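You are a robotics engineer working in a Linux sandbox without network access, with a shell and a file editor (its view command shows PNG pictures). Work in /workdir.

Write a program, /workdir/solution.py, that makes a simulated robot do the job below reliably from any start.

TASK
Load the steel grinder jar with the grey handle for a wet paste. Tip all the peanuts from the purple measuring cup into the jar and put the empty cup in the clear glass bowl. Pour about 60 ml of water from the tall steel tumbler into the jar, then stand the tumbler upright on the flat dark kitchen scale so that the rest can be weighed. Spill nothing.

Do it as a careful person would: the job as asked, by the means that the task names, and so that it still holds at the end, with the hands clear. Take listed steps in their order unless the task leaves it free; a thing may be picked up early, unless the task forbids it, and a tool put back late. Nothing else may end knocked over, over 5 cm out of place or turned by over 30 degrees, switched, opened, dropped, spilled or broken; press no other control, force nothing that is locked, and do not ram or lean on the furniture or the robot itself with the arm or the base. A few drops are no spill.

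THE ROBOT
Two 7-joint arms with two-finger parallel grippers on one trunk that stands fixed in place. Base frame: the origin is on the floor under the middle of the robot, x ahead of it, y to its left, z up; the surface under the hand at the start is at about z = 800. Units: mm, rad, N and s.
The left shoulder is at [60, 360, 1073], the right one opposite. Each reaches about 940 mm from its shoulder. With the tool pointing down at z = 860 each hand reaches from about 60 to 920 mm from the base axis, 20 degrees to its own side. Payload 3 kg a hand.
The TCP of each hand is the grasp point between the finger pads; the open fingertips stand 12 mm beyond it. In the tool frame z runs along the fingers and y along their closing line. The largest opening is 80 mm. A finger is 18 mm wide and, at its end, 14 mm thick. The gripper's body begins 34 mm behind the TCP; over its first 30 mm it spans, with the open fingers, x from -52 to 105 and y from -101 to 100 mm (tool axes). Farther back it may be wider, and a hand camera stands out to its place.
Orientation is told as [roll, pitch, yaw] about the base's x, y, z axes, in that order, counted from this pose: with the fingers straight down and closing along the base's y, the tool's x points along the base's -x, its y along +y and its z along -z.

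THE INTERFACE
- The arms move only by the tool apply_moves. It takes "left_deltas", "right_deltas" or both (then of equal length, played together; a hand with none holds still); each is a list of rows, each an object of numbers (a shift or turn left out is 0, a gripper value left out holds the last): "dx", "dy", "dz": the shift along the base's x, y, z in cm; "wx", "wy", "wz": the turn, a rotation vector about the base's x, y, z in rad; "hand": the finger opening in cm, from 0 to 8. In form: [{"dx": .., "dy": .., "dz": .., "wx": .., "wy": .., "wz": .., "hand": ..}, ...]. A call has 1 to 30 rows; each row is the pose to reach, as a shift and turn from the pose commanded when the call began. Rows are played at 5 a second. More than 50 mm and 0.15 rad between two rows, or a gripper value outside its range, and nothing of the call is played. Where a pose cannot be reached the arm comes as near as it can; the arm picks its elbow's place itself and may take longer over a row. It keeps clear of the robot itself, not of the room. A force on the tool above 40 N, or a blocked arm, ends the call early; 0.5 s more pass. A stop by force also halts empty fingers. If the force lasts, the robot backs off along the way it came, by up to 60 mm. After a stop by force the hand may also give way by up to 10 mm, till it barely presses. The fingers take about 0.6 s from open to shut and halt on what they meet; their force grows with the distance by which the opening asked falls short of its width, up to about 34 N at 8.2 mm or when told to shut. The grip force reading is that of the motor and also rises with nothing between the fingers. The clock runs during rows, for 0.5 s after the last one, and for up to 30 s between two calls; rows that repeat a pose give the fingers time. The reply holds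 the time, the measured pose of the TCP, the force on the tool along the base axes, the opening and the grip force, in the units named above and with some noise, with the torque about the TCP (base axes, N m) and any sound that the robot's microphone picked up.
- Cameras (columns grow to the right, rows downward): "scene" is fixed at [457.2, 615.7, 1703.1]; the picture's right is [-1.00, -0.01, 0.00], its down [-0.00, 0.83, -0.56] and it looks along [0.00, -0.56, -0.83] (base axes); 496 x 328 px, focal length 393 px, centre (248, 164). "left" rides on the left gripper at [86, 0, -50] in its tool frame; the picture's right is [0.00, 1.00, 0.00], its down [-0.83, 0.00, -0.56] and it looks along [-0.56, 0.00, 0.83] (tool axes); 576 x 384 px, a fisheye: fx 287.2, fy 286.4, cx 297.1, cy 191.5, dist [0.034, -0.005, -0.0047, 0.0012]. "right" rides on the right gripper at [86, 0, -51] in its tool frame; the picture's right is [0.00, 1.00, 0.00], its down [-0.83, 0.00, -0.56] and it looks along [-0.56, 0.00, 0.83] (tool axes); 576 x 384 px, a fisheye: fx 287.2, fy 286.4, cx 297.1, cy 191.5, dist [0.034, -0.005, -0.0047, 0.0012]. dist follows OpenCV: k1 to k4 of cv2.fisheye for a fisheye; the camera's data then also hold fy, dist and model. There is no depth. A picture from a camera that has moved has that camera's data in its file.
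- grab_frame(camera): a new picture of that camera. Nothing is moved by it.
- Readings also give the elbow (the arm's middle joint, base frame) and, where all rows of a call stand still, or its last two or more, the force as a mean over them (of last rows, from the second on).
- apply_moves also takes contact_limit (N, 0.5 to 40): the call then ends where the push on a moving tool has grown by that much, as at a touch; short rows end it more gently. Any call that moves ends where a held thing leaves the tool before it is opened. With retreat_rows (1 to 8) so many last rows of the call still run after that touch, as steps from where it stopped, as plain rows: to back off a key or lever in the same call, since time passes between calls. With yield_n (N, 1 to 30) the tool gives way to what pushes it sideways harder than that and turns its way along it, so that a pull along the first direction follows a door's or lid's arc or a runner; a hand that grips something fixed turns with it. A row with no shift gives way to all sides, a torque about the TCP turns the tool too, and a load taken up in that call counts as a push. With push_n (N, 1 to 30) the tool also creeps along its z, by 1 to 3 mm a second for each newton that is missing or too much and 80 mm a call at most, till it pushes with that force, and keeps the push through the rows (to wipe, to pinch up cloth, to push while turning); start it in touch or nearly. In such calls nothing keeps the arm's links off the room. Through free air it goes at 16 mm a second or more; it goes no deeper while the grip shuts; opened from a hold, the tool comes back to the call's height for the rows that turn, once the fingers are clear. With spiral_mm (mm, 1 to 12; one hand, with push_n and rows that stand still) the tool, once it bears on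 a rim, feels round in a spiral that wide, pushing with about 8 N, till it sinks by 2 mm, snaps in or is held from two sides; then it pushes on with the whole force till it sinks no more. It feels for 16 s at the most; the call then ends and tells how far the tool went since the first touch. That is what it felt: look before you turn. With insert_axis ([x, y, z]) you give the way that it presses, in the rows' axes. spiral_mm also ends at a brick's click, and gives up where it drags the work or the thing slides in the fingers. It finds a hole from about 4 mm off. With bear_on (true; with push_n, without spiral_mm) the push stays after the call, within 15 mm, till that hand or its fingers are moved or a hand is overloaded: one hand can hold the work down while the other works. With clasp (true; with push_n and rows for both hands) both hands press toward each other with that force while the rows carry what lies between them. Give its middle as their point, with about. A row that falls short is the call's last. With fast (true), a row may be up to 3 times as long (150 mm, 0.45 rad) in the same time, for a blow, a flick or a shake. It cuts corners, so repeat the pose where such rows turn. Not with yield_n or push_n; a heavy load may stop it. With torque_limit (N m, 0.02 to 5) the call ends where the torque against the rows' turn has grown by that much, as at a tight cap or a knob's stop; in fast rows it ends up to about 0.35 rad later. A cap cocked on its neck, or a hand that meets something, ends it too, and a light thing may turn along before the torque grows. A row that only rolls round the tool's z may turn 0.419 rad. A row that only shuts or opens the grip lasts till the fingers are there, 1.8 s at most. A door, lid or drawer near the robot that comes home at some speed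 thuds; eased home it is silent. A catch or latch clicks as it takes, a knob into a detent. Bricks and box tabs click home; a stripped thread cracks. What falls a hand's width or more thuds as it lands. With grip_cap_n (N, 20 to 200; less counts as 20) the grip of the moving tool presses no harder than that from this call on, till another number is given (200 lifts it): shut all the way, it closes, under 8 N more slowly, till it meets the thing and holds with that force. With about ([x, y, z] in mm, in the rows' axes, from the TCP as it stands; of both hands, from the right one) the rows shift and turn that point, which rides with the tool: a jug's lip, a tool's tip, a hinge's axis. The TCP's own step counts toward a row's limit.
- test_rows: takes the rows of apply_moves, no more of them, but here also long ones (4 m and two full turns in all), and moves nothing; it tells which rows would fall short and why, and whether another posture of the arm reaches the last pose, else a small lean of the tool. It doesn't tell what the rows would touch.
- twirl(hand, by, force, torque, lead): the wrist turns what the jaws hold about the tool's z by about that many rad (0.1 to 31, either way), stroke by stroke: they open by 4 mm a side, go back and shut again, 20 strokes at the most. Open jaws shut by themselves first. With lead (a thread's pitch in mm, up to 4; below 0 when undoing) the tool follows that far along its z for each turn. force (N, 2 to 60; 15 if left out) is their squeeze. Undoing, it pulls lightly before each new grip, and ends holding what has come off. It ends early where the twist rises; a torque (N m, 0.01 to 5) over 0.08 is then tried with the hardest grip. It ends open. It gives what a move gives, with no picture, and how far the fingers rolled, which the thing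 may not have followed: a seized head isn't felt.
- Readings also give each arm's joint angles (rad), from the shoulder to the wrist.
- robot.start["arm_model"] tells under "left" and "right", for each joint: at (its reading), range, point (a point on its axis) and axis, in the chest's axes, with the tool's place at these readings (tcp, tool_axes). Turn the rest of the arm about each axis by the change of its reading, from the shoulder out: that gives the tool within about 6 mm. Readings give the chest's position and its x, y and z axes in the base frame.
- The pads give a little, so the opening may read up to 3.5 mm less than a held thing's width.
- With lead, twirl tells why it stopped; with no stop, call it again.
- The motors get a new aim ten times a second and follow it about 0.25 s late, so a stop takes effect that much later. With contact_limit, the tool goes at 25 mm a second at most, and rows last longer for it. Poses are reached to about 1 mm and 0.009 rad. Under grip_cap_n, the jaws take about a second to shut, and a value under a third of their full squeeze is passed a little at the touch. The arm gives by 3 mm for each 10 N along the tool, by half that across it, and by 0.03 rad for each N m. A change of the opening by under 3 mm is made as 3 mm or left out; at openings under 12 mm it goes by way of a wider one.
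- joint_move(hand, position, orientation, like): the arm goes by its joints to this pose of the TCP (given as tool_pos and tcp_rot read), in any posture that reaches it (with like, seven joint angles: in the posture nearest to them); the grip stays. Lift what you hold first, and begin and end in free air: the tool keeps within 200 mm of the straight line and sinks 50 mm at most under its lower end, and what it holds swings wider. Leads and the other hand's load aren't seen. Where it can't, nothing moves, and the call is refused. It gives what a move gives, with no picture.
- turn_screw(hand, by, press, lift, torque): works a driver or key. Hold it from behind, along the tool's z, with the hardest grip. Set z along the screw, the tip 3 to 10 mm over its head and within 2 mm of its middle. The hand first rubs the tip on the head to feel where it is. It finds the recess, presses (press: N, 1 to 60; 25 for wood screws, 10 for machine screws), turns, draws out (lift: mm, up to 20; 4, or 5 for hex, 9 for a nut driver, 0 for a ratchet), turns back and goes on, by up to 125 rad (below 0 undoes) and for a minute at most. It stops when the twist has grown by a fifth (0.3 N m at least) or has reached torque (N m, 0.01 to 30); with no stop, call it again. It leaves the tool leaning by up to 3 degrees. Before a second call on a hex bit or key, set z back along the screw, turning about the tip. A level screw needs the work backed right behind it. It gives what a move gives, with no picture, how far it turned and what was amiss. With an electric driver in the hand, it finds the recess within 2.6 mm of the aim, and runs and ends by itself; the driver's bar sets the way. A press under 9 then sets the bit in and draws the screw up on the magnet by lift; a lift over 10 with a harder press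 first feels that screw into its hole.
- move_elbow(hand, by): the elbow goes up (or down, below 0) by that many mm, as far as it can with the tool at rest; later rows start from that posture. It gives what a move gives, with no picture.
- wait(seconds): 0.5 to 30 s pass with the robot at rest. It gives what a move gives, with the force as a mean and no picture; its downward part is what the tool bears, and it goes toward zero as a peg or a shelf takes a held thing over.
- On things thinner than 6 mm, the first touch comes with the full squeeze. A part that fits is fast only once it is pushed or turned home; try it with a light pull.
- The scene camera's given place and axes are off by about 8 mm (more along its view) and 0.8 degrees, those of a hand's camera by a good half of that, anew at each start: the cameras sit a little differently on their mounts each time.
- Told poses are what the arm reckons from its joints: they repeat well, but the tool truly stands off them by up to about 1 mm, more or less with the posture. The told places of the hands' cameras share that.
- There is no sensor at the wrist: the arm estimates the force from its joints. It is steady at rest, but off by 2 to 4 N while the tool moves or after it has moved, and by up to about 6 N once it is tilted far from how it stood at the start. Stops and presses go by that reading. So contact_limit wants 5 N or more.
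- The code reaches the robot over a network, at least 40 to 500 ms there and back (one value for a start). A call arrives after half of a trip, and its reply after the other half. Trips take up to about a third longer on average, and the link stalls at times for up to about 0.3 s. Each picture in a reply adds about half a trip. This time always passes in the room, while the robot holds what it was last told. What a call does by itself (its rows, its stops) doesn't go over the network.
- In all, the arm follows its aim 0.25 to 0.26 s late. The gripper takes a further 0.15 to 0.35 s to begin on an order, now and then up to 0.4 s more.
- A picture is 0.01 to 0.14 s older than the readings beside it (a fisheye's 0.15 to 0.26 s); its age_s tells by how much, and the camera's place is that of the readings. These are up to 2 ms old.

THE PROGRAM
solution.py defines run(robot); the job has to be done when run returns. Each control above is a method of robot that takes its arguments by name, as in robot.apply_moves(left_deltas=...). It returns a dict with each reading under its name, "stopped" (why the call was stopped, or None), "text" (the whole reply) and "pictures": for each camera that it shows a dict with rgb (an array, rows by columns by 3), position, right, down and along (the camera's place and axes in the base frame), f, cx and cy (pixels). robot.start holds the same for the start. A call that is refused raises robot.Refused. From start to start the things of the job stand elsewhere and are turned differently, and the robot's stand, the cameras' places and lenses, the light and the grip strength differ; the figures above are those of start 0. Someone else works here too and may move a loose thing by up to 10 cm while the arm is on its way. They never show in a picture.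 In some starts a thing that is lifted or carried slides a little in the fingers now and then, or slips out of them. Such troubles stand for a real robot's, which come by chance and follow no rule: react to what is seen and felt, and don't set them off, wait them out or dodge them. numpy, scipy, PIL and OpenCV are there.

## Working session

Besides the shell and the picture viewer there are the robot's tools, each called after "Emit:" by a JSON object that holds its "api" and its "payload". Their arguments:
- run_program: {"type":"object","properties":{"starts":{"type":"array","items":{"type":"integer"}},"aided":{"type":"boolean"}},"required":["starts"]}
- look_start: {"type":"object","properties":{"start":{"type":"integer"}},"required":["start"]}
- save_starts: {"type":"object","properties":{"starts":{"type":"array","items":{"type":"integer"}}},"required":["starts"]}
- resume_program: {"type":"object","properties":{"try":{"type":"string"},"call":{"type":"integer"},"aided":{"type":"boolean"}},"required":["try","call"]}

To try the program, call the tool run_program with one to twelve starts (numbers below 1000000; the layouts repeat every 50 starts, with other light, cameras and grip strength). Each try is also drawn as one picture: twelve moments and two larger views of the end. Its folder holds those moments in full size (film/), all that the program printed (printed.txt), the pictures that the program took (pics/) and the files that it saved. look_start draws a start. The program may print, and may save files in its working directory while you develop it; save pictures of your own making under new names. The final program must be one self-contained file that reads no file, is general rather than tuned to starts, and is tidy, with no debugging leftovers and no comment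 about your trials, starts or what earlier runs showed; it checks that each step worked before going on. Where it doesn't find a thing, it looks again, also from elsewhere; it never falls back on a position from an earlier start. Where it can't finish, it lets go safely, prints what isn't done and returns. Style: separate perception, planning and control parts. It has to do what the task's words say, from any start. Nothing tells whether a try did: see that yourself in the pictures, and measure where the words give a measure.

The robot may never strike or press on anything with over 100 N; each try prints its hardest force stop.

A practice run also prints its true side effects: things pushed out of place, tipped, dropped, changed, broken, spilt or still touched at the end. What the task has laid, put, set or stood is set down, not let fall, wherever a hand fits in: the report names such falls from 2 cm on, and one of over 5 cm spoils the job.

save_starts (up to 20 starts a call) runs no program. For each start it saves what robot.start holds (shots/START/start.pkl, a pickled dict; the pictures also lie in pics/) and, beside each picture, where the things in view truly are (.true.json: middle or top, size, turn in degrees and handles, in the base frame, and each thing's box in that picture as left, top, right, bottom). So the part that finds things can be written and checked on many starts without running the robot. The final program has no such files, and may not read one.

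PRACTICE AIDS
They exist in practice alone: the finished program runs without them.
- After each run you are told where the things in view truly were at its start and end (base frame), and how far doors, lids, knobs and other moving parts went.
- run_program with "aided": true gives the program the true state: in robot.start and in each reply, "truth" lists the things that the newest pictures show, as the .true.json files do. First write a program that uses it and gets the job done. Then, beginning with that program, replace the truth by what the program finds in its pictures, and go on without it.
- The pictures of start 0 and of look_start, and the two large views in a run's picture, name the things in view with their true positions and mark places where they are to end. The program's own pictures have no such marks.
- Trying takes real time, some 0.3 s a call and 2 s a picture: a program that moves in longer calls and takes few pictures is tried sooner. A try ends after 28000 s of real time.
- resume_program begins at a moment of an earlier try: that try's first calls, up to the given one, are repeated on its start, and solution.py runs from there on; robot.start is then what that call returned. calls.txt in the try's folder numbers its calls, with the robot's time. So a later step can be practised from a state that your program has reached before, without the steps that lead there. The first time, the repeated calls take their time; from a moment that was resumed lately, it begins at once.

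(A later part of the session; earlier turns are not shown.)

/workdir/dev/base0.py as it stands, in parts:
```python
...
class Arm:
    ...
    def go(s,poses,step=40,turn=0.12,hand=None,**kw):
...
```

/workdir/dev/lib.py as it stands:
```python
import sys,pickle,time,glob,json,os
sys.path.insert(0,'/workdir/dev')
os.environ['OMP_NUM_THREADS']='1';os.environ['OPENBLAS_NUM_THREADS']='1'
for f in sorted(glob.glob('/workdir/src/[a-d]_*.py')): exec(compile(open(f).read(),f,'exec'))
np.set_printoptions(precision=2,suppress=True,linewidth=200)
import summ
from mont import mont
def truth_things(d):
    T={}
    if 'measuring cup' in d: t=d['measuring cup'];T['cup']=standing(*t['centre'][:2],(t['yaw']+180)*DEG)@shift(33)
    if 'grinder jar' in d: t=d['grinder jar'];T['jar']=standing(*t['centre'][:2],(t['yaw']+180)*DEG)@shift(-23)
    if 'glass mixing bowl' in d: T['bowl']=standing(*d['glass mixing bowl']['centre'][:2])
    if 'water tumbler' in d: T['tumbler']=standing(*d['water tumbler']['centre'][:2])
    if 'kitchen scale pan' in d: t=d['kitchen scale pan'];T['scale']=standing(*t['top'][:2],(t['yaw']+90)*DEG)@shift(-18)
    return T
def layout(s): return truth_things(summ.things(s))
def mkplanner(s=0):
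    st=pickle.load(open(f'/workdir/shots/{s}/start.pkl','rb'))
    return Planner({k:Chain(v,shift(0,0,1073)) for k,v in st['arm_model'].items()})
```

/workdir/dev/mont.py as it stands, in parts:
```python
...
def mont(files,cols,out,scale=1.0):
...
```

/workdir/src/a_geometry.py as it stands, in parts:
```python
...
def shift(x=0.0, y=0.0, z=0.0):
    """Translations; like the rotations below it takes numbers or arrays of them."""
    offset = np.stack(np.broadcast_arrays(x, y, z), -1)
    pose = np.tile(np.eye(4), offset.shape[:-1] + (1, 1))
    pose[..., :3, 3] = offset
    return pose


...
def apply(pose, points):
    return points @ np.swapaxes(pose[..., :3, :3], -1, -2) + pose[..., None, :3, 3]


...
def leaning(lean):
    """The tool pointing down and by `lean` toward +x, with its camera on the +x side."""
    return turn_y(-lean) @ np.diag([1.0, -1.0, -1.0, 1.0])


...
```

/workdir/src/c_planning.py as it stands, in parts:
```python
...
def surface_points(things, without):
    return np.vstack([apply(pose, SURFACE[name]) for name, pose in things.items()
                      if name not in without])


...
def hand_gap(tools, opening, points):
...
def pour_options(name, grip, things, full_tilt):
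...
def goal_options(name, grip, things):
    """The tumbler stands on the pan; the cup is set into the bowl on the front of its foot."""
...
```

```bash
cd /workdir && cat dev/base0.py dev/cal0.py dev/mont.py dev/snaps.py dev/summ.py; cat solution.py | tail -120
```

```text
import numpy as np, pickle, time
from scipy.spatial.transform import Rotation as Rot
R0=np.diag([-1.,1.,-1.])
def Rz(a): return Rot.from_rotvec([0,0,a]).as_matrix()
def Ry(a): return Rot.from_rotvec([0,a,0]).as_matrix()
def Rx(a): return Rot.from_rotvec([a,0,0]).as_matrix()
def lean(az,al):
    "tool pointing toward azimuth az, leaning al from straight down, camera on top"
    return Rz(az)@Ry(-al)@Rz(np.pi)@R0
def rpy(R): return Rot.from_matrix(R@R0.T).as_euler('xyz').tolist()
class Arm:
    def __init__(s,robot,side):
        s.r=robot;s.side=side;s.sync(robot.start);s.log=[]
    def meas(s,rep):
        return np.array(rep[s.side+'_tool_pos']),Rot.from_euler('xyz',rep[s.side+'_tcp_rot']).as_matrix()@R0
    def sync(s,rep):
        s.p,s.R=s.meas(rep);s.rep=rep
    def go(s,poses,step=40,turn=0.12,hand=None,**kw):
        seq=[];p,R=s.p,s.R
        for (p1,R1) in poses:
            p1=np.array(p1,float);w=Rot.from_matrix(R1@R.T).as_rotvec()
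            n=max(1,int(np.ceil(max(np.linalg.norm(p1-p)/step,np.linalg.norm(w)/turn))))
            for k in range(1,n+1): seq.append((p+(p1-p)*k/n,Rot.from_rotvec(w*k/n).as_matrix()@R))
            p,R=p1,R1
        while seq:
            ch,seq=seq[:24],seq[24:]
            rows=[]
            for p,R in ch:
                d=(p-s.p)/10;w=Rot.from_matrix(R@s.R.T).as_rotvec()
                row=dict(zip(('dx','dy','dz','wx','wy','wz'),map(float,[*d,*w])))
                if hand is not None: row['hand']=hand/10
                rows.append(row)
            rep=s.r.apply_moves(**{s.side+'_deltas':rows},**kw);s.rep=rep
            s.p,s.R=ch[-1]
            mp,mR=s.meas(rep)
            e=np.linalg.norm(mp-s.p);ea=Rot.from_matrix(mR@s.R.T).magnitude()
            print(s.side,'t',rep['time_s'],'err %.1f %.3f'%(e,ea),'q',rep[s.side+'_joint angles'],'F',rep[s.side+'_contact_force'],'M',rep[s.side+'_moment'],'w',rep[s.side+'_width'],rep[s.side+'_gripper_force'],rep['stopped'])
            if rep['stopped'] or e>5 or ea>.05:
                print([l for l in rep['text'].split('\n') if 'reach' in l]);s.sync(rep)
                if 'contact_limit' in kw: return rep
                raise SystemExit
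        return rep
    def jm(s,p,R,like=None):
        kw={} if like is None else dict(like=list(map(float,like)))
        rep=s.r.joint_move(hand=s.side,position=list(map(float,p)),orientation=rpy(R),**kw)
        s.sync(rep);print('jm',rep['time_s'],s.p-p,rep[s.side+'_joint angles'],rep['stopped']);return rep
SH=[]
def snap(robot,cam,tag):
    rep=robot.grab_frame(camera=cam);SH.append((tag,cam,rep));pickle.dump(SH,open('snaps.pkl','wb'));return rep
def truth(rep,name):
    for t in rep['truth']:
        if t['name']==name: return t
def campose(target,az,al,dist):
    R=lean(az,al);along=R@np.array([-.562,0,.827])
    c=np.array(target,float)-dist*along
    return c-R@np.array([86,0,-50.]),R
import numpy as np,cv2,pickle,time
from scipy.spatial.transform import Rotation as Rot
from scipy.optimize import least_squares
class View:
    def __init__(s,p,fix=np.zeros(6)):
        s.rgb=np.ascontiguousarray(p['rgb']);s.p=p
        A=np.array([p['right'],p['down'],p['along']],float).T
        u,_,vt=np.linalg.svd(A);s.A0=u@vt;s.c0=np.array(p['position'],float)
        s.f=np.array([p['f'],p.get('fy',p['f'])]);s.pp=np.array([p['cx'],p['cy']]);s.k=p.get('dist')
        s.set(fix)
    def set(s,fix):
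        s.c=s.c0+s.A0@fix[:3];s.A=s.A0@Rot.from_rotvec(fix[3:6]).as_matrix()
        s.fs=1+(fix[6] if len(fix)>6 else 0); s.dp=fix[7:9] if len(fix)>7 else 0
    def proj(s,P):
        q=(P-s.c)@s.A
        if s.k is None: return q[...,:2]/q[...,2:]*s.f+s.pp
        r=np.hypot(q[...,0],q[...,1])+1e-9;t=np.arctan2(r,q[...,2]);t2=t*t;k=s.k
        td=t*(1+t2*(k[0]+t2*(k[1]+t2*(k[2]+t2*k[3]))))
        return q[...,:2]*(td/r)[...,None]*s.f*s.fs+s.pp+s.dp
    def rays(s,uv):
        m=(np.asarray(uv,float)-s.pp-s.dp)/(s.f*s.fs)
        if s.k is None: return np.concatenate([m,np.ones_like(m[...,:1])],-1)@s.A.T
        td=np.hypot(m[...,0],m[...,1])+1e-9;t=td.copy();k=s.k
        for _ in range(5):
            t2=t*t;t=td/(1+t2*(k[0]+t2*(k[1]+t2*(k[2]+t2*k[3]))))
        return np.concatenate([m*(np.sin(t)/td)[...,None],np.cos(t)[...,None]],-1)@s.A.T
    def hit(s,uv,z):
        d=s.rays(uv);return s.c+d*((z-s.c[2])/d[...,2])[...,None]
    def top(s,z,x0,x1,y0,y1,res,img=None):
        X,Y=np.meshgrid(np.arange(x0,x1,res),np.arange(y0,y1,res),indexing='ij')
        uv=s.proj(np.stack([X,Y,np.full_like(X,z)],-1).astype(float)).astype(np.float32)
        return cv2.remap(s.rgb if img is None else img,uv[...,0],uv[...,1],cv2.INTER_CUBIC)
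def feats(v):
    g=cv2.cvtColor(v.top(800,250,950,-600,600,1.25),cv2.COLOR_RGB2GRAY)
    k,d=cv2.SIFT_create(4000,contrastThreshold=0.01).detectAndCompute(g,None)
    P=np.array([[250+p.pt[1]*1.25,-600+p.pt[0]*1.25,800] for p in k]);return P,d
def patches(a,b,res=1.25):
    G=[]
    for v in (a,b):
        g=cv2.cvtColor(v.top(800,250,950,-600,600,res),cv2.COLOR_RGB2GRAY).astype(np.float32)
        m=np.zeros(v.rgb.shape[:2],np.uint8);m[4:250,20:-20]=255
        m=v.top(800,250,950,-600,600,res,m)
        g=np.log(g+10);G.append((cv2.GaussianBlur(g,(0,0),0.8)-cv2.GaussianBlur(g,(0,0),4),m))
    out=[];h=16;S=12
    for i in range(h+S,G[0][0].shape[0]-h-S,24):
        for j in range(h+S,G[0][0].shape[1]-h-S,24):
            if G[0][1][i-h:i+h,j-h:j+h].min()<200 or G[1][1][i-h:i+h,j-h:j+h].min()<200: continue
            r=cv2.matchTemplate(G[1][0][i-h-S:i+h+S+1,j-h-S:j+h+S+1],G[0][0][i-h:i+h+1,j-h:j+h+1],cv2.TM_CCOEFF_NORMED)
            u,w=np.unravel_index(r.argmax(),r.shape)
            if r[u,w]<0.7 or min(u,w)==0 or max(u,w)==2*S: continue
            du=.5*(r[u-1,w]-r[u+1,w])/(r[u-1,w]-2*r[u,w]+r[u+1,w]);dw=.5*(r[u,w-1]-r[u,w+1])/(r[u,w-1]-2*r[u,w]+r[u,w+1])
            out.append([[250+i*res,-600+j*res,800],[250+(i+u+du-S)*res,-600+(j+w+dw-S)*res,800]])
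    out=np.array(out,float).reshape(-1,2,3)
    return a.proj(out[:,0]),b.proj(out[:,1])
def calib(V,n=6,zs=1.0):
    M=[]
    for i in range(len(V)):
        for j in range(i):
            a,b=patches(V[i],V[j])
            if len(a):M.append((i,j,a,b))
    def res(x):
        for v in V:v.set(x[1:])
        return np.concatenate([(V[i].hit(a,800+x[0])-V[j].hit(b,800+x[0]))[:,:2].ravel() for i,j,a,b in M]+[[x[0]/zs]])
    r=least_squares(res,np.zeros(n+1),loss='soft_l1',f_scale=0.5,x_scale=[1,1,1,1,.003,.003,.003,.003,1,1][:n+1])
    print([len(m[2]) for m in M]);print(np.round(r.x,4),'med',np.median(abs(res(r.x))))
    print([np.round(np.median((V[i].hit(a,800+r.x[0])-V[j].hit(b,800+r.x[0]))[:,:2],0),1).tolist() for i,j,a,b in M])
    return r.x[1:]
if __name__=='__main__':
    S=pickle.load(open('runs/002_start0/snaps.pkl','rb'))
    for cam in ('left','right'):
        V=[View(r['pictures'][c]) for t,c,r in S if c==cam]
        t=time.time();calib(V,6,100);print(time.time()-t);calib(V,9,100)
import sys,cv2,numpy as np
def mont(files,cols,out,scale=1.0):
    ims=[cv2.imread(f) if isinstance(f,str) else f for f in files]
    ims=[cv2.resize(i,None,fx=scale,fy=scale,interpolation=cv2.INTER_CUBIC) for i in ims]
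    h=max(i.shape[0] for i in ims);w=max(i.shape[1] for i in ims)
    rows=(len(ims)+cols-1)//cols
    M=np.zeros((rows*h,cols*w,3),np.uint8)
    for k,i in enumerate(ims):
        if isinstance(files[k],str): cv2.putText(i,files[k][-28:],(2,12),0,0.4,(0,255,255),1)
        M[k//cols*h:k//cols*h+i.shape[0],k%cols*w:k%cols*w+i.shape[1]]=i
    cv2.imwrite(out,M)
if __name__=='__main__':
    mont(sys.argv[4:],int(sys.argv[2]),sys.argv[1],float(sys.argv[3]))
import sys;sys.path.insert(0,'/workdir/dev')
import pickle,cv2,numpy as np
from mont import mont
S=pickle.load(open(sys.argv[1]+'/snaps.pkl','rb'))
I=[]
for t,c,r in S:
    if t!='s':
        im=np.ascontiguousarray(r['pictures'][c]['rgb'][...,::-1]);cv2.putText(im,t,(30,30),0,.8,(0,255,255),2);I.append(im)
mont(I,4,'/tmp/m1.png',0.8)
import json,glob,sys,pickle,os
import numpy as np
def things(s):
    d={}
    for f in glob.glob(f'/workdir/shots/{s}/pics/*.true.json'):
        for t in json.load(open(f))['things']:
            d[t['name']]=t
    return d
if __name__=='__main__':
  for s in sorted(int(x) for x in os.listdir('shots')):
    d=things(s)
    st=pickle.load(open(f'shots/{s}/start.pkl','rb'))
    print('---',s,st['left_tool_pos'],st['right_tool_pos'],st['chest position'],st['pictures']['scene']['position'],st['pictures']['scene']['f'], [n for n in d if n not in ('measuring cup','grinder jar','glass mixing bowl','water tumbler','kitchen scale pan','jar spindle','lid latch','coconut slice','tablespoon','grinder jar lid')])
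    for n in ['measuring cup','grinder jar','glass mixing bowl','water tumbler','kitchen scale pan','grinder jar lid','tablespoon']:
        t=d.get(n)
        if t: print('   ',n,t.get('centre',t.get('top')),t['size'],t['yaw'],t.get('foot_top_z'))
import numpy as np, pickle, time
from scipy.spatial.transform import Rotation as Rot
R0=np.diag([-1.,1.,-1.])
def Rz(a): return Rot.from_rotvec([0,0,a]).as_matrix()
def Ry(a): return Rot.from_rotvec([0,a,0]).as_matrix()
def Rx(a): return Rot.from_rotvec([a,0,0]).as_matrix()
def lean(az,al):
    "tool pointing toward azimuth az, leaning al from straight down, camera on top"
    return Rz(az)@Ry(-al)@Rz(np.pi)@R0
def rpy(R): return Rot.from_matrix(R@R0.T).as_euler('xyz').tolist()
class Arm:
    def __init__(s,robot,side):
        s.r=robot;s.side=side;s.sync(robot.start);s.log=[]
    def meas(s,rep):
        return np.array(rep[s.side+'_tool_pos']),Rot.from_euler('xyz',rep[s.side+'_tcp_rot']).as_matrix()@R0
    def sync(s,rep):
        s.p,s.R=s.meas(rep);s.rep=rep
    def go(s,poses,step=40,turn=0.12,hand=None,**kw):
        seq=[];p,R=s.p,s.R
        for (p1,R1) in poses:
            p1=np.array(p1,float);w=Rot.from_matrix(R1@R.T).as_rotvec()
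            n=max(1,int(np.ceil(max(np.linalg.norm(p1-p)/step,np.linalg.norm(w)/turn))))
            for k in range(1,n+1): seq.append((p+(p1-p)*k/n,Rot.from_rotvec(w*k/n).as_matrix()@R))
            p,R=p1,R1
        while seq:
            ch,seq=seq[:24],seq[24:]
            rows=[]
            for p,R in ch:
                d=(p-s.p)/10;w=Rot.from_matrix(R@s.R.T).as_rotvec()
                row=dict(zip(('dx','dy','dz','wx','wy','wz'),map(float,[*d,*w])))
                if hand is not None: row['hand']=hand/10
                rows.append(row)
            rep=s.r.apply_moves(**{s.side+'_deltas':rows},**kw);s.rep=rep
            s.p,s.R=ch[-1]
            mp,mR=s.meas(rep)
            e=np.linalg.norm(mp-s.p);ea=Rot.from_matrix(mR@s.R.T).magnitude()
            print(s.side,'t',rep['time_s'],'err %.1f %.3f'%(e,ea),'q',rep[s.side+'_joint angles'],'F',rep[s.side+'_contact_force'],'M',rep[s.side+'_moment'],'w',rep[s.side+'_width'],rep[s.side+'_gripper_force'],rep['stopped'])
            if rep['stopped'] or e>5 or ea>.05:
                print([l for l in rep['text'].split('\n') if 'reach' in l]);s.sync(rep)
                if 'contact_limit' in kw: return rep
                raise SystemExit
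        return rep
    def jm(s,p,R,like=None):
        kw={} if like is None else dict(like=list(map(float,like)))
        rep=s.r.joint_move(hand=s.side,position=list(map(float,p)),orientation=rpy(R),**kw)
        s.sync(rep);print('jm',rep['time_s'],s.p-p,rep[s.side+'_joint angles'],rep['stopped']);return rep
SH=[]
def snap(robot,cam,tag):
    rep=robot.grab_frame(camera=cam);SH.append((tag,cam,rep));pickle.dump(SH,open('snaps.pkl','wb'));return rep
def truth(rep,name):
    for t in rep['truth']:
        if t['name']==name: return t
def campose(target,az,al,dist):
    R=lean(az,al);along=R@np.array([-.562,0,.827])
    c=np.array(target,float)-dist*along
    return c-R@np.array([86,0,-50.]),R
def run(robot):
    L=Arm(robot,'left');Rr=Arm(robot,'right')
    d=np.radians;Z=np.array([0,0,1.])
    def look(A,tag,target,az,al,dist):
        p,R=campose(target,d(az),d(al),dist)
        A.go([(p,R)]);robot.wait(seconds=0.8);snap(robot,A.side,tag)
    def shot(tag,cam='left'):
        robot.wait(seconds=0.8);r=snap(robot,cam,tag);print(tag,truth(r,'measuring cup'))
    def u(a): return np.array([np.cos(d(a)),np.sin(d(a)),0])
    look(Rr,'s',[450,-250,800],180,15,420)
    look(Rr,'s',[373,-328,850],130,34,260)
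    look(Rr,'s',[373,-328,850],110,0,260)
    Rr.go([([450,-620,1200],R0)])
    look(L,'s',[520,200,800],200,15,420)
    look(L,'s',[450,50,800],120,34,300)
    f=u(168);R=lean(d(168),d(45));C=np.array([368,-65,831.])+34*f
    g=C-52*f
    L.go([(g+Z*60,R)],hand=60);shot('pre')
    L.go([(g,R)],step=8);shot('at')
    L.go([(g,R)]*2,hand=0);shot('grip')
    L.go([(g+Z*150,R)],step=15);shot('lift')
    f=u(65);R=lean(d(65),d(45));lip=84*f+3*Z;ax=np.cross(Z,f);J=np.array([699,181,903.])
    def pose(t):
        h=np.interp(t,[0,30,60,130],[55,30,12,12]);t=d(t);Q=Rot.from_rotvec(ax*t).as_matrix()
        return J-8*f+Z*h-Q@lip,Q@R
    p,Q=pose(0);L.go([(p+Z*30,Q),(p,Q)],step=25,turn=.08);shot('p0')
    t0=0
    for T in (50,65,80,90,100,110,120):
        L.go([pose(t) for t in np.arange(t0+2.5,T+.1,2.5)]);t0=T;shot('t%d'%T)
    snap(robot,'scene','t')
    L.go([pose(t) for t in np.arange(120,40,-6)])
    f=u(5);R=lean(d(5),d(20));Q=Rot.from_rotvec(np.cross(Z,f)*d(25)).as_matrix()
    toe=Q@((52+25)*f-31*Z);p=np.array([373,-328,809.])+35*f-toe
    L.go([(L.p+Z*20,L.R),(np.array([500,-50,1000]),lean(d(30),d(20))),(p+Z*110,R)]);shot('over')
    L.go([(p+Z*20,R)],step=15);shot('in');snap(robot,'scene','in')
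    L.go([(p-Z*5,R)],step=2,contact_limit=5);shot('touch');print(L.p-p)
    L.go([(L.p,R)]*2,hand=50);shot('rel')
    L.go([(p+Z*100,R)],step=15);shot('up')
```

View /workdir/start0/pics/000_scene.png

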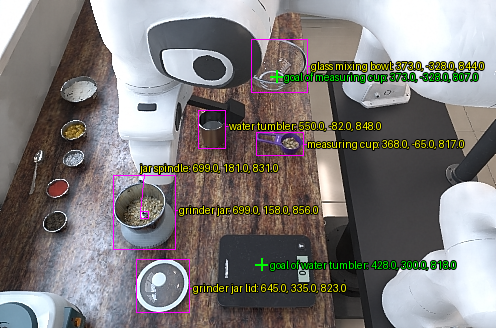

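View /workdir/runs/008_start0/film.png

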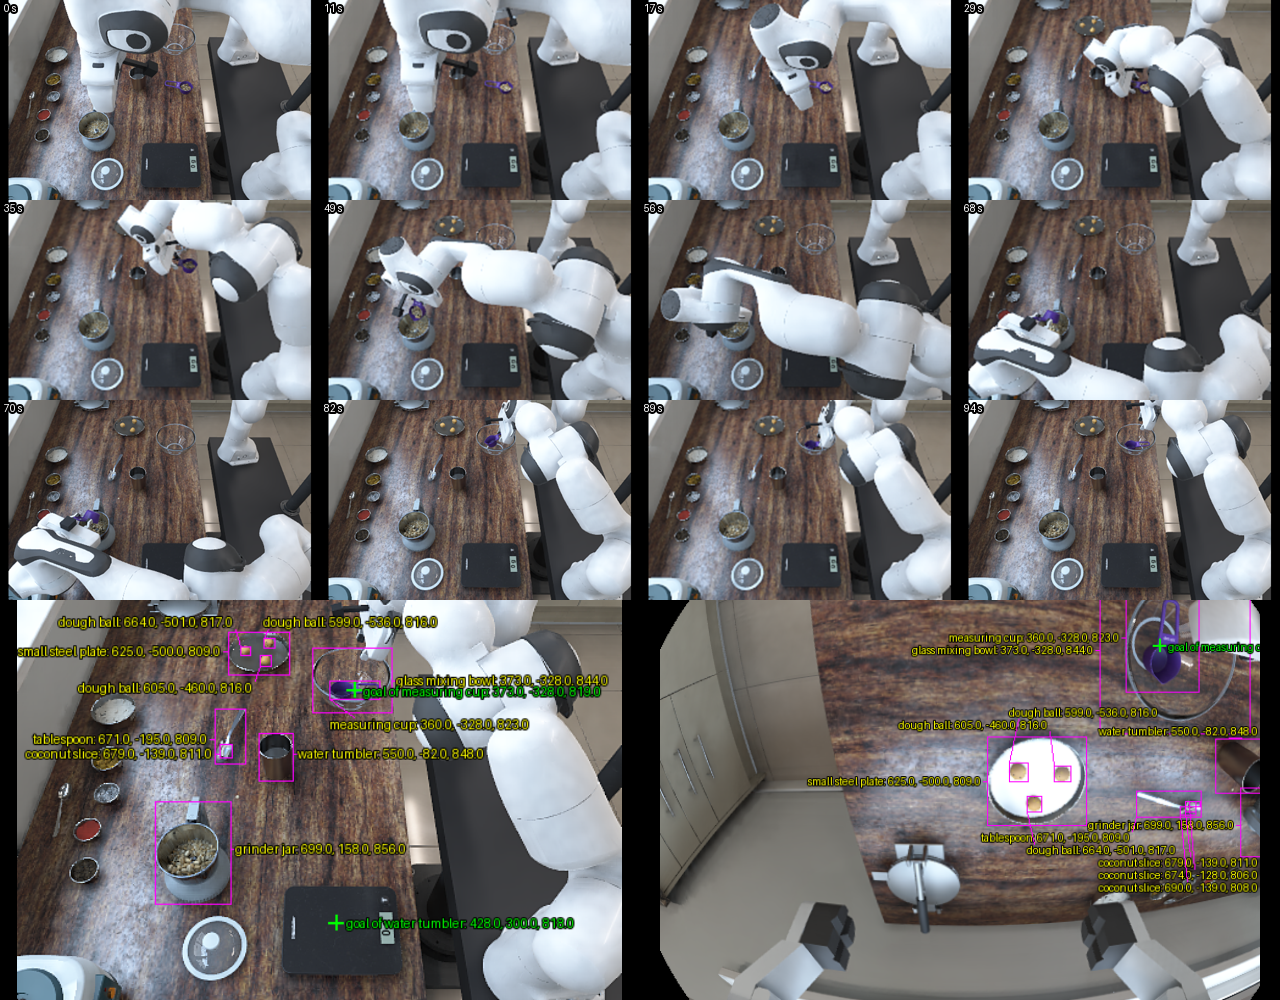

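```bash
cd /workdir && cat > dev/plotlay.py <<'EOF'
from lib import *
ims=[]
for s in range(20):
    T=layout(s)
    im=np.full((330,440,3),255,np.uint8)
    f=lambda p:(int(220-p[1]*0.36),int(330-(p[0]-100)*0.36))
    for n,p in T.items():
        for q in apply(p,SURFACE[n]): cv2.circle(im,f(q),1,{'cup':(200,0,150),'jar':(0,0,0),'tumbler':(255,0,0),'bowl':(0,150,0),'scale':(100,100,100)}[n],-1)
    cv2.putText(im,str(s),(5,20),0,.7,(0,0,255),2);cv2.rectangle(im,(0,0),(439,329),(0,0,0))
    ims.append(im)
mont(ims,4,'/tmp/m1.png')
EOF
python3 dev/plotlay.py
```

```text
(no output)
```

View /tmp/m1.png

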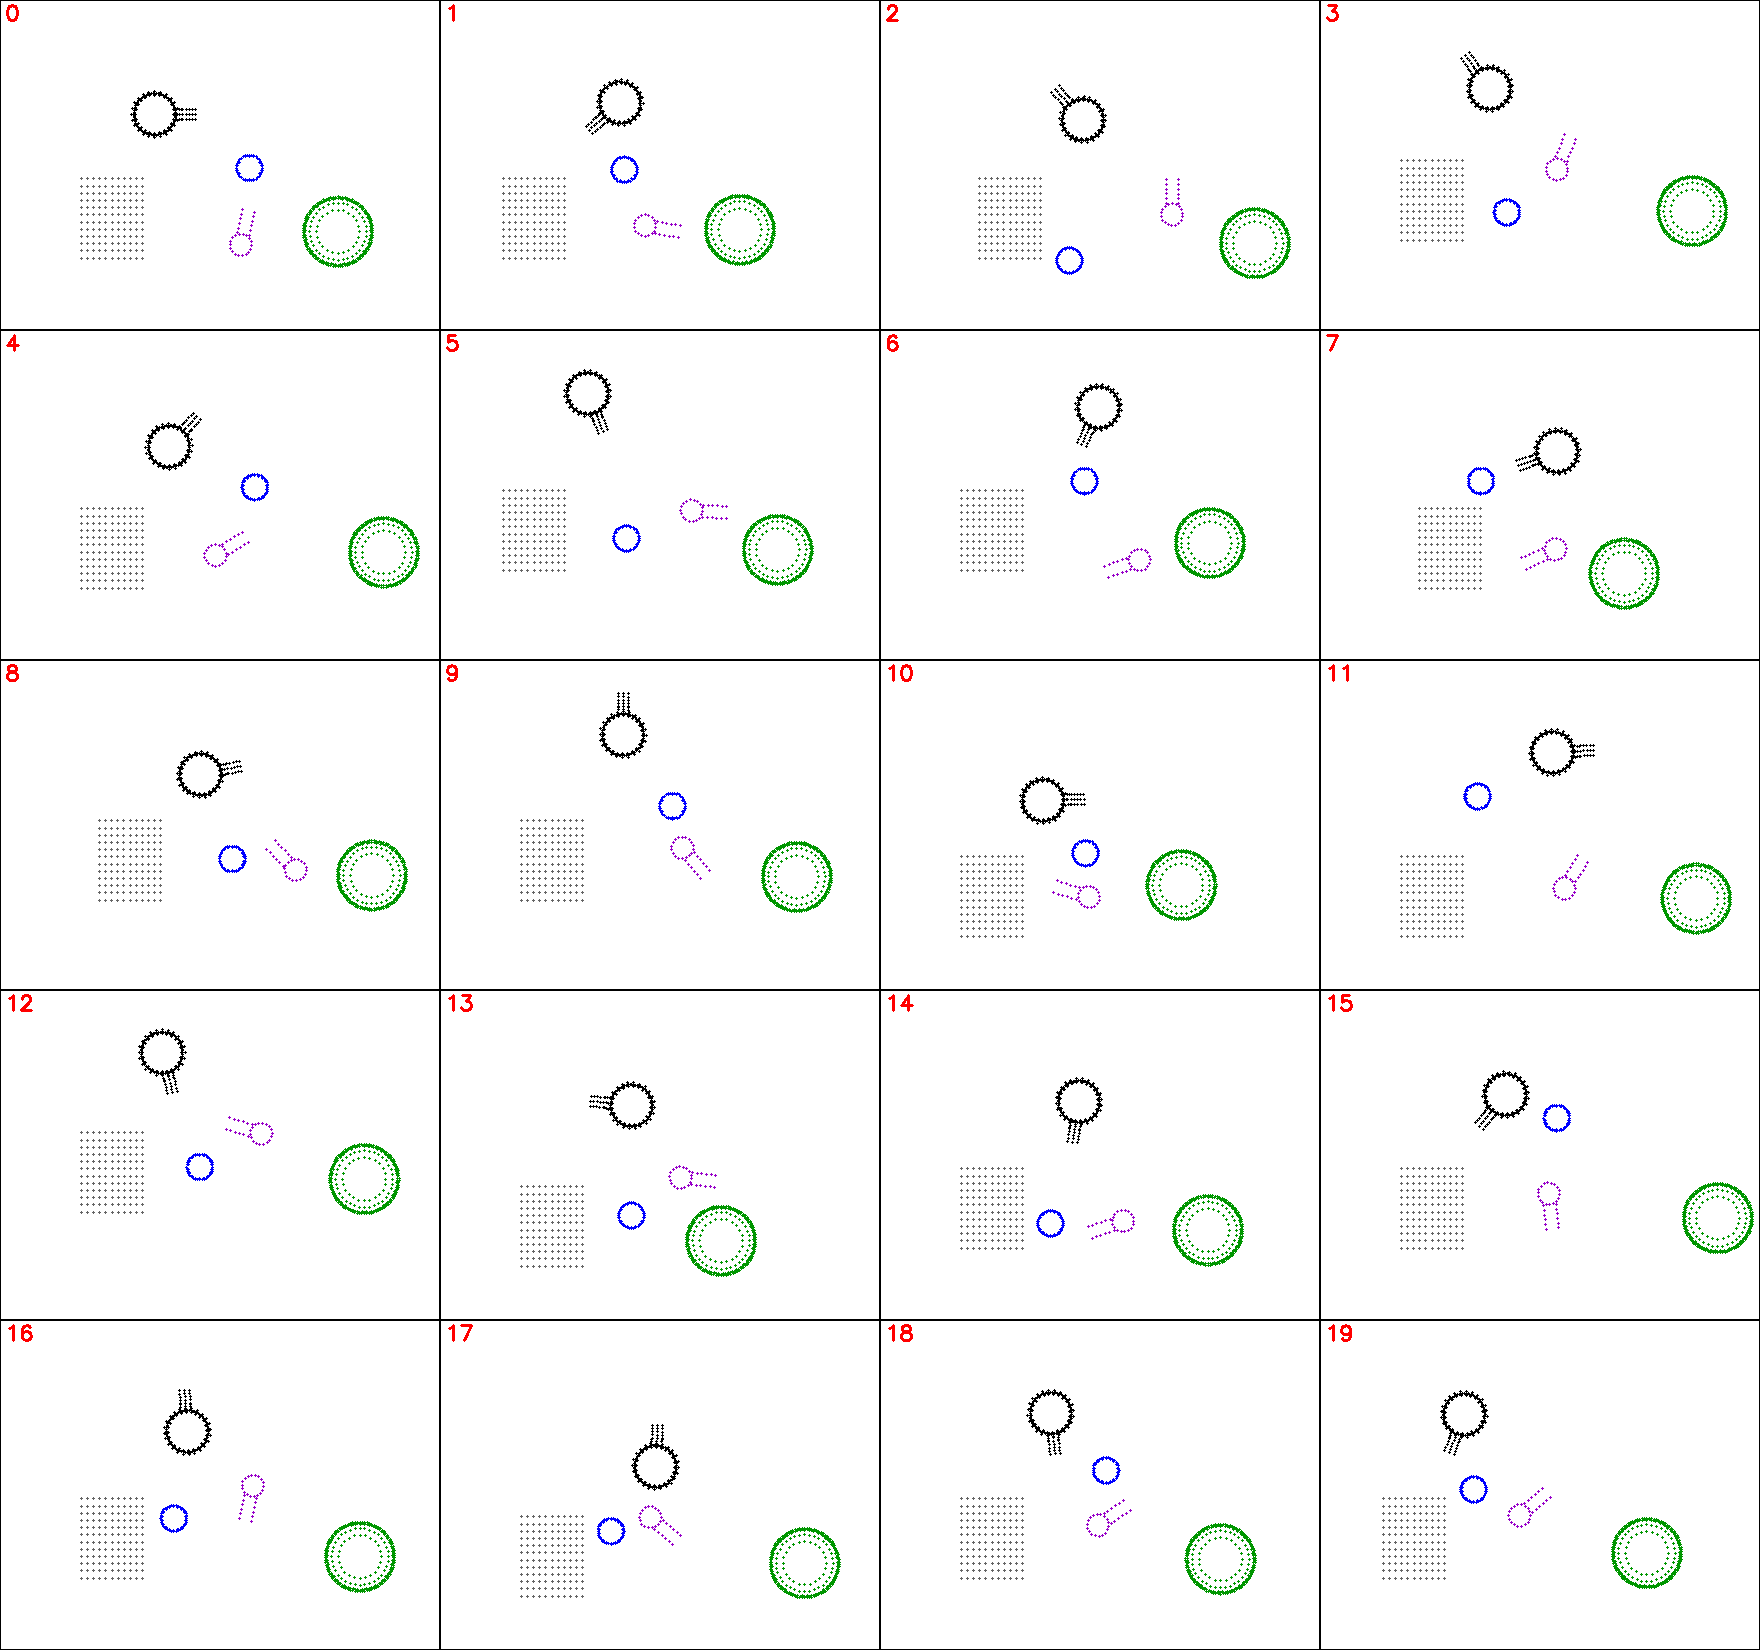

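```bash
cd /workdir && cat > dev/t4.py <<'EOF'
from lib import *
P=mkplanner()
T=layout(3)
for lean in (56,50,44,38,32,26):
  for L in (50,65,80):
    g=shift(-L,0,30)@leaning(lean*DEG)
    t0=time.time()
    po=pour_options('cup',g,T,120*DEG);go=goal_options('cup',g,T)
    tg=hand_gap((T['cup']@g)[None],58,surface_points(T,['cup']))
    k=np.argmin(po.costs) if len(po.costs) else None
    print(lean,L,'table gap',tg,len(po.costs),k is not None and (po.costs[k].round(2),po.ways[k]/[DEG,DEG,1]),len(go.costs),len(go.costs) and (go.costs.min().round(2),np.arccos(go.ways[go.costs.argmin()][2,2])/DEG),'%.1f'%(time.time()-t0))
EOF
python3 dev/t4.py; python3 dev/mont.py /tmp/m1.png 5 0.6 $(for s in 0 1 2 3 4 5 6 7 8 9 10 11 12 13 14 15 16 17 18 19; do ls shots/$s/pics/*left.png; done)
```

```text
56 50 table gap [2.92] 153 (np.float64(0.0), array([0., 0., 0.])) 72 (np.float64(1.61), np.float64(38.00000000000001)) 0.8
56 65 table gap [2.92] 163 (np.float64(0.0), array([0., 0., 0.])) 96 (np.float64(1.28), np.float64(34.00000000000001)) 0.6
56 80 table gap [2.92] 167 (np.float64(0.0), array([0., 0., 0.])) 96 (np.float64(1.28), np.float64(34.00000000000001)) 0.6
50 50 table gap [15.33] 143 (np.float64(0.0), array([0., 0., 0.])) 96 (np.float64(1.34), np.float64(34.00000000000001)) 0.6
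50 65 table gap [15.33] 158 (np.float64(0.0), array([0., 0., 0.])) 96 (np.float64(1.05), np.float64(29.99999999999999)) 0.6
50 80 table gap [15.33] 166 (np.float64(0.0), array([0., 0., 0.])) 96 (np.float64(1.07), np.float64(29.99999999999999)) 0.6
44 50 table gap [20.23] 139 (np.float64(0.0), array([0., 0., 0.])) 96 (np.float64(1.21), np.float64(29.99999999999999)) 0.7
44 65 table gap [20.23] 153 (np.float64(0.0), array([0., 0., 0.])) 120 (np.float64(1.0), np.float64(29.99999999999999)) 0.7
44 80 table gap [20.23] 162 (np.float64(0.0), array([0., 0., 0.])) 120 (np.float64(1.0), np.float64(29.99999999999999)) 0.7
38 50 table gap [20.01] 134 (np.float64(0.0), array([0., 0., 0.])) 120 (np.float64(1.03), np.float64(29.99999999999999)) 0.8
38 65 table gap [20.01] 141 (np.float64(0.0), array([0., 0., 0.])) 120 (np.float64(0.8), np.float64(25.999999999999996)) 0.7
38 80 table gap [20.01] 160 (np.float64(0.0), array([0., 0., 0.])) 144 (np.float64(0.75), np.float64(25.999999999999996)) 0.7
32 50 table gap [20.11] 130 (np.float64(0.31), array([0., 0., 0.])) 120 (np.float64(0.97), np.float64(25.999999999999996)) 0.9
32 65 table gap [20.11] 137 (np.float64(0.0), array([0., 0., 0.])) 144 (np.float64(0.75), np.float64(25.999999999999996)) 0.7
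32 80 table gap [20.11] 149 (np.float64(0.0), array([0., 0., 0.])) 144 (np.float64(0.6), np.float64(21.999999999999996)) 0.6
26 50 table gap [20.54] 0 False 144 (np.float64(0.81), np.float64(25.999999999999996)) 1.3
26 65 table gap [20.54] 100 (np.float64(0.56), array([0., 0., 0.])) 144 (np.float64(0.58), np.float64(21.999999999999996)) 1.0
26 80 table gap [20.54] 140 (np.float64(0.0), array([0., 0., 0.])) 168 (np.float64(0.54), np.float64(21.999999999999996)) 0.7
```

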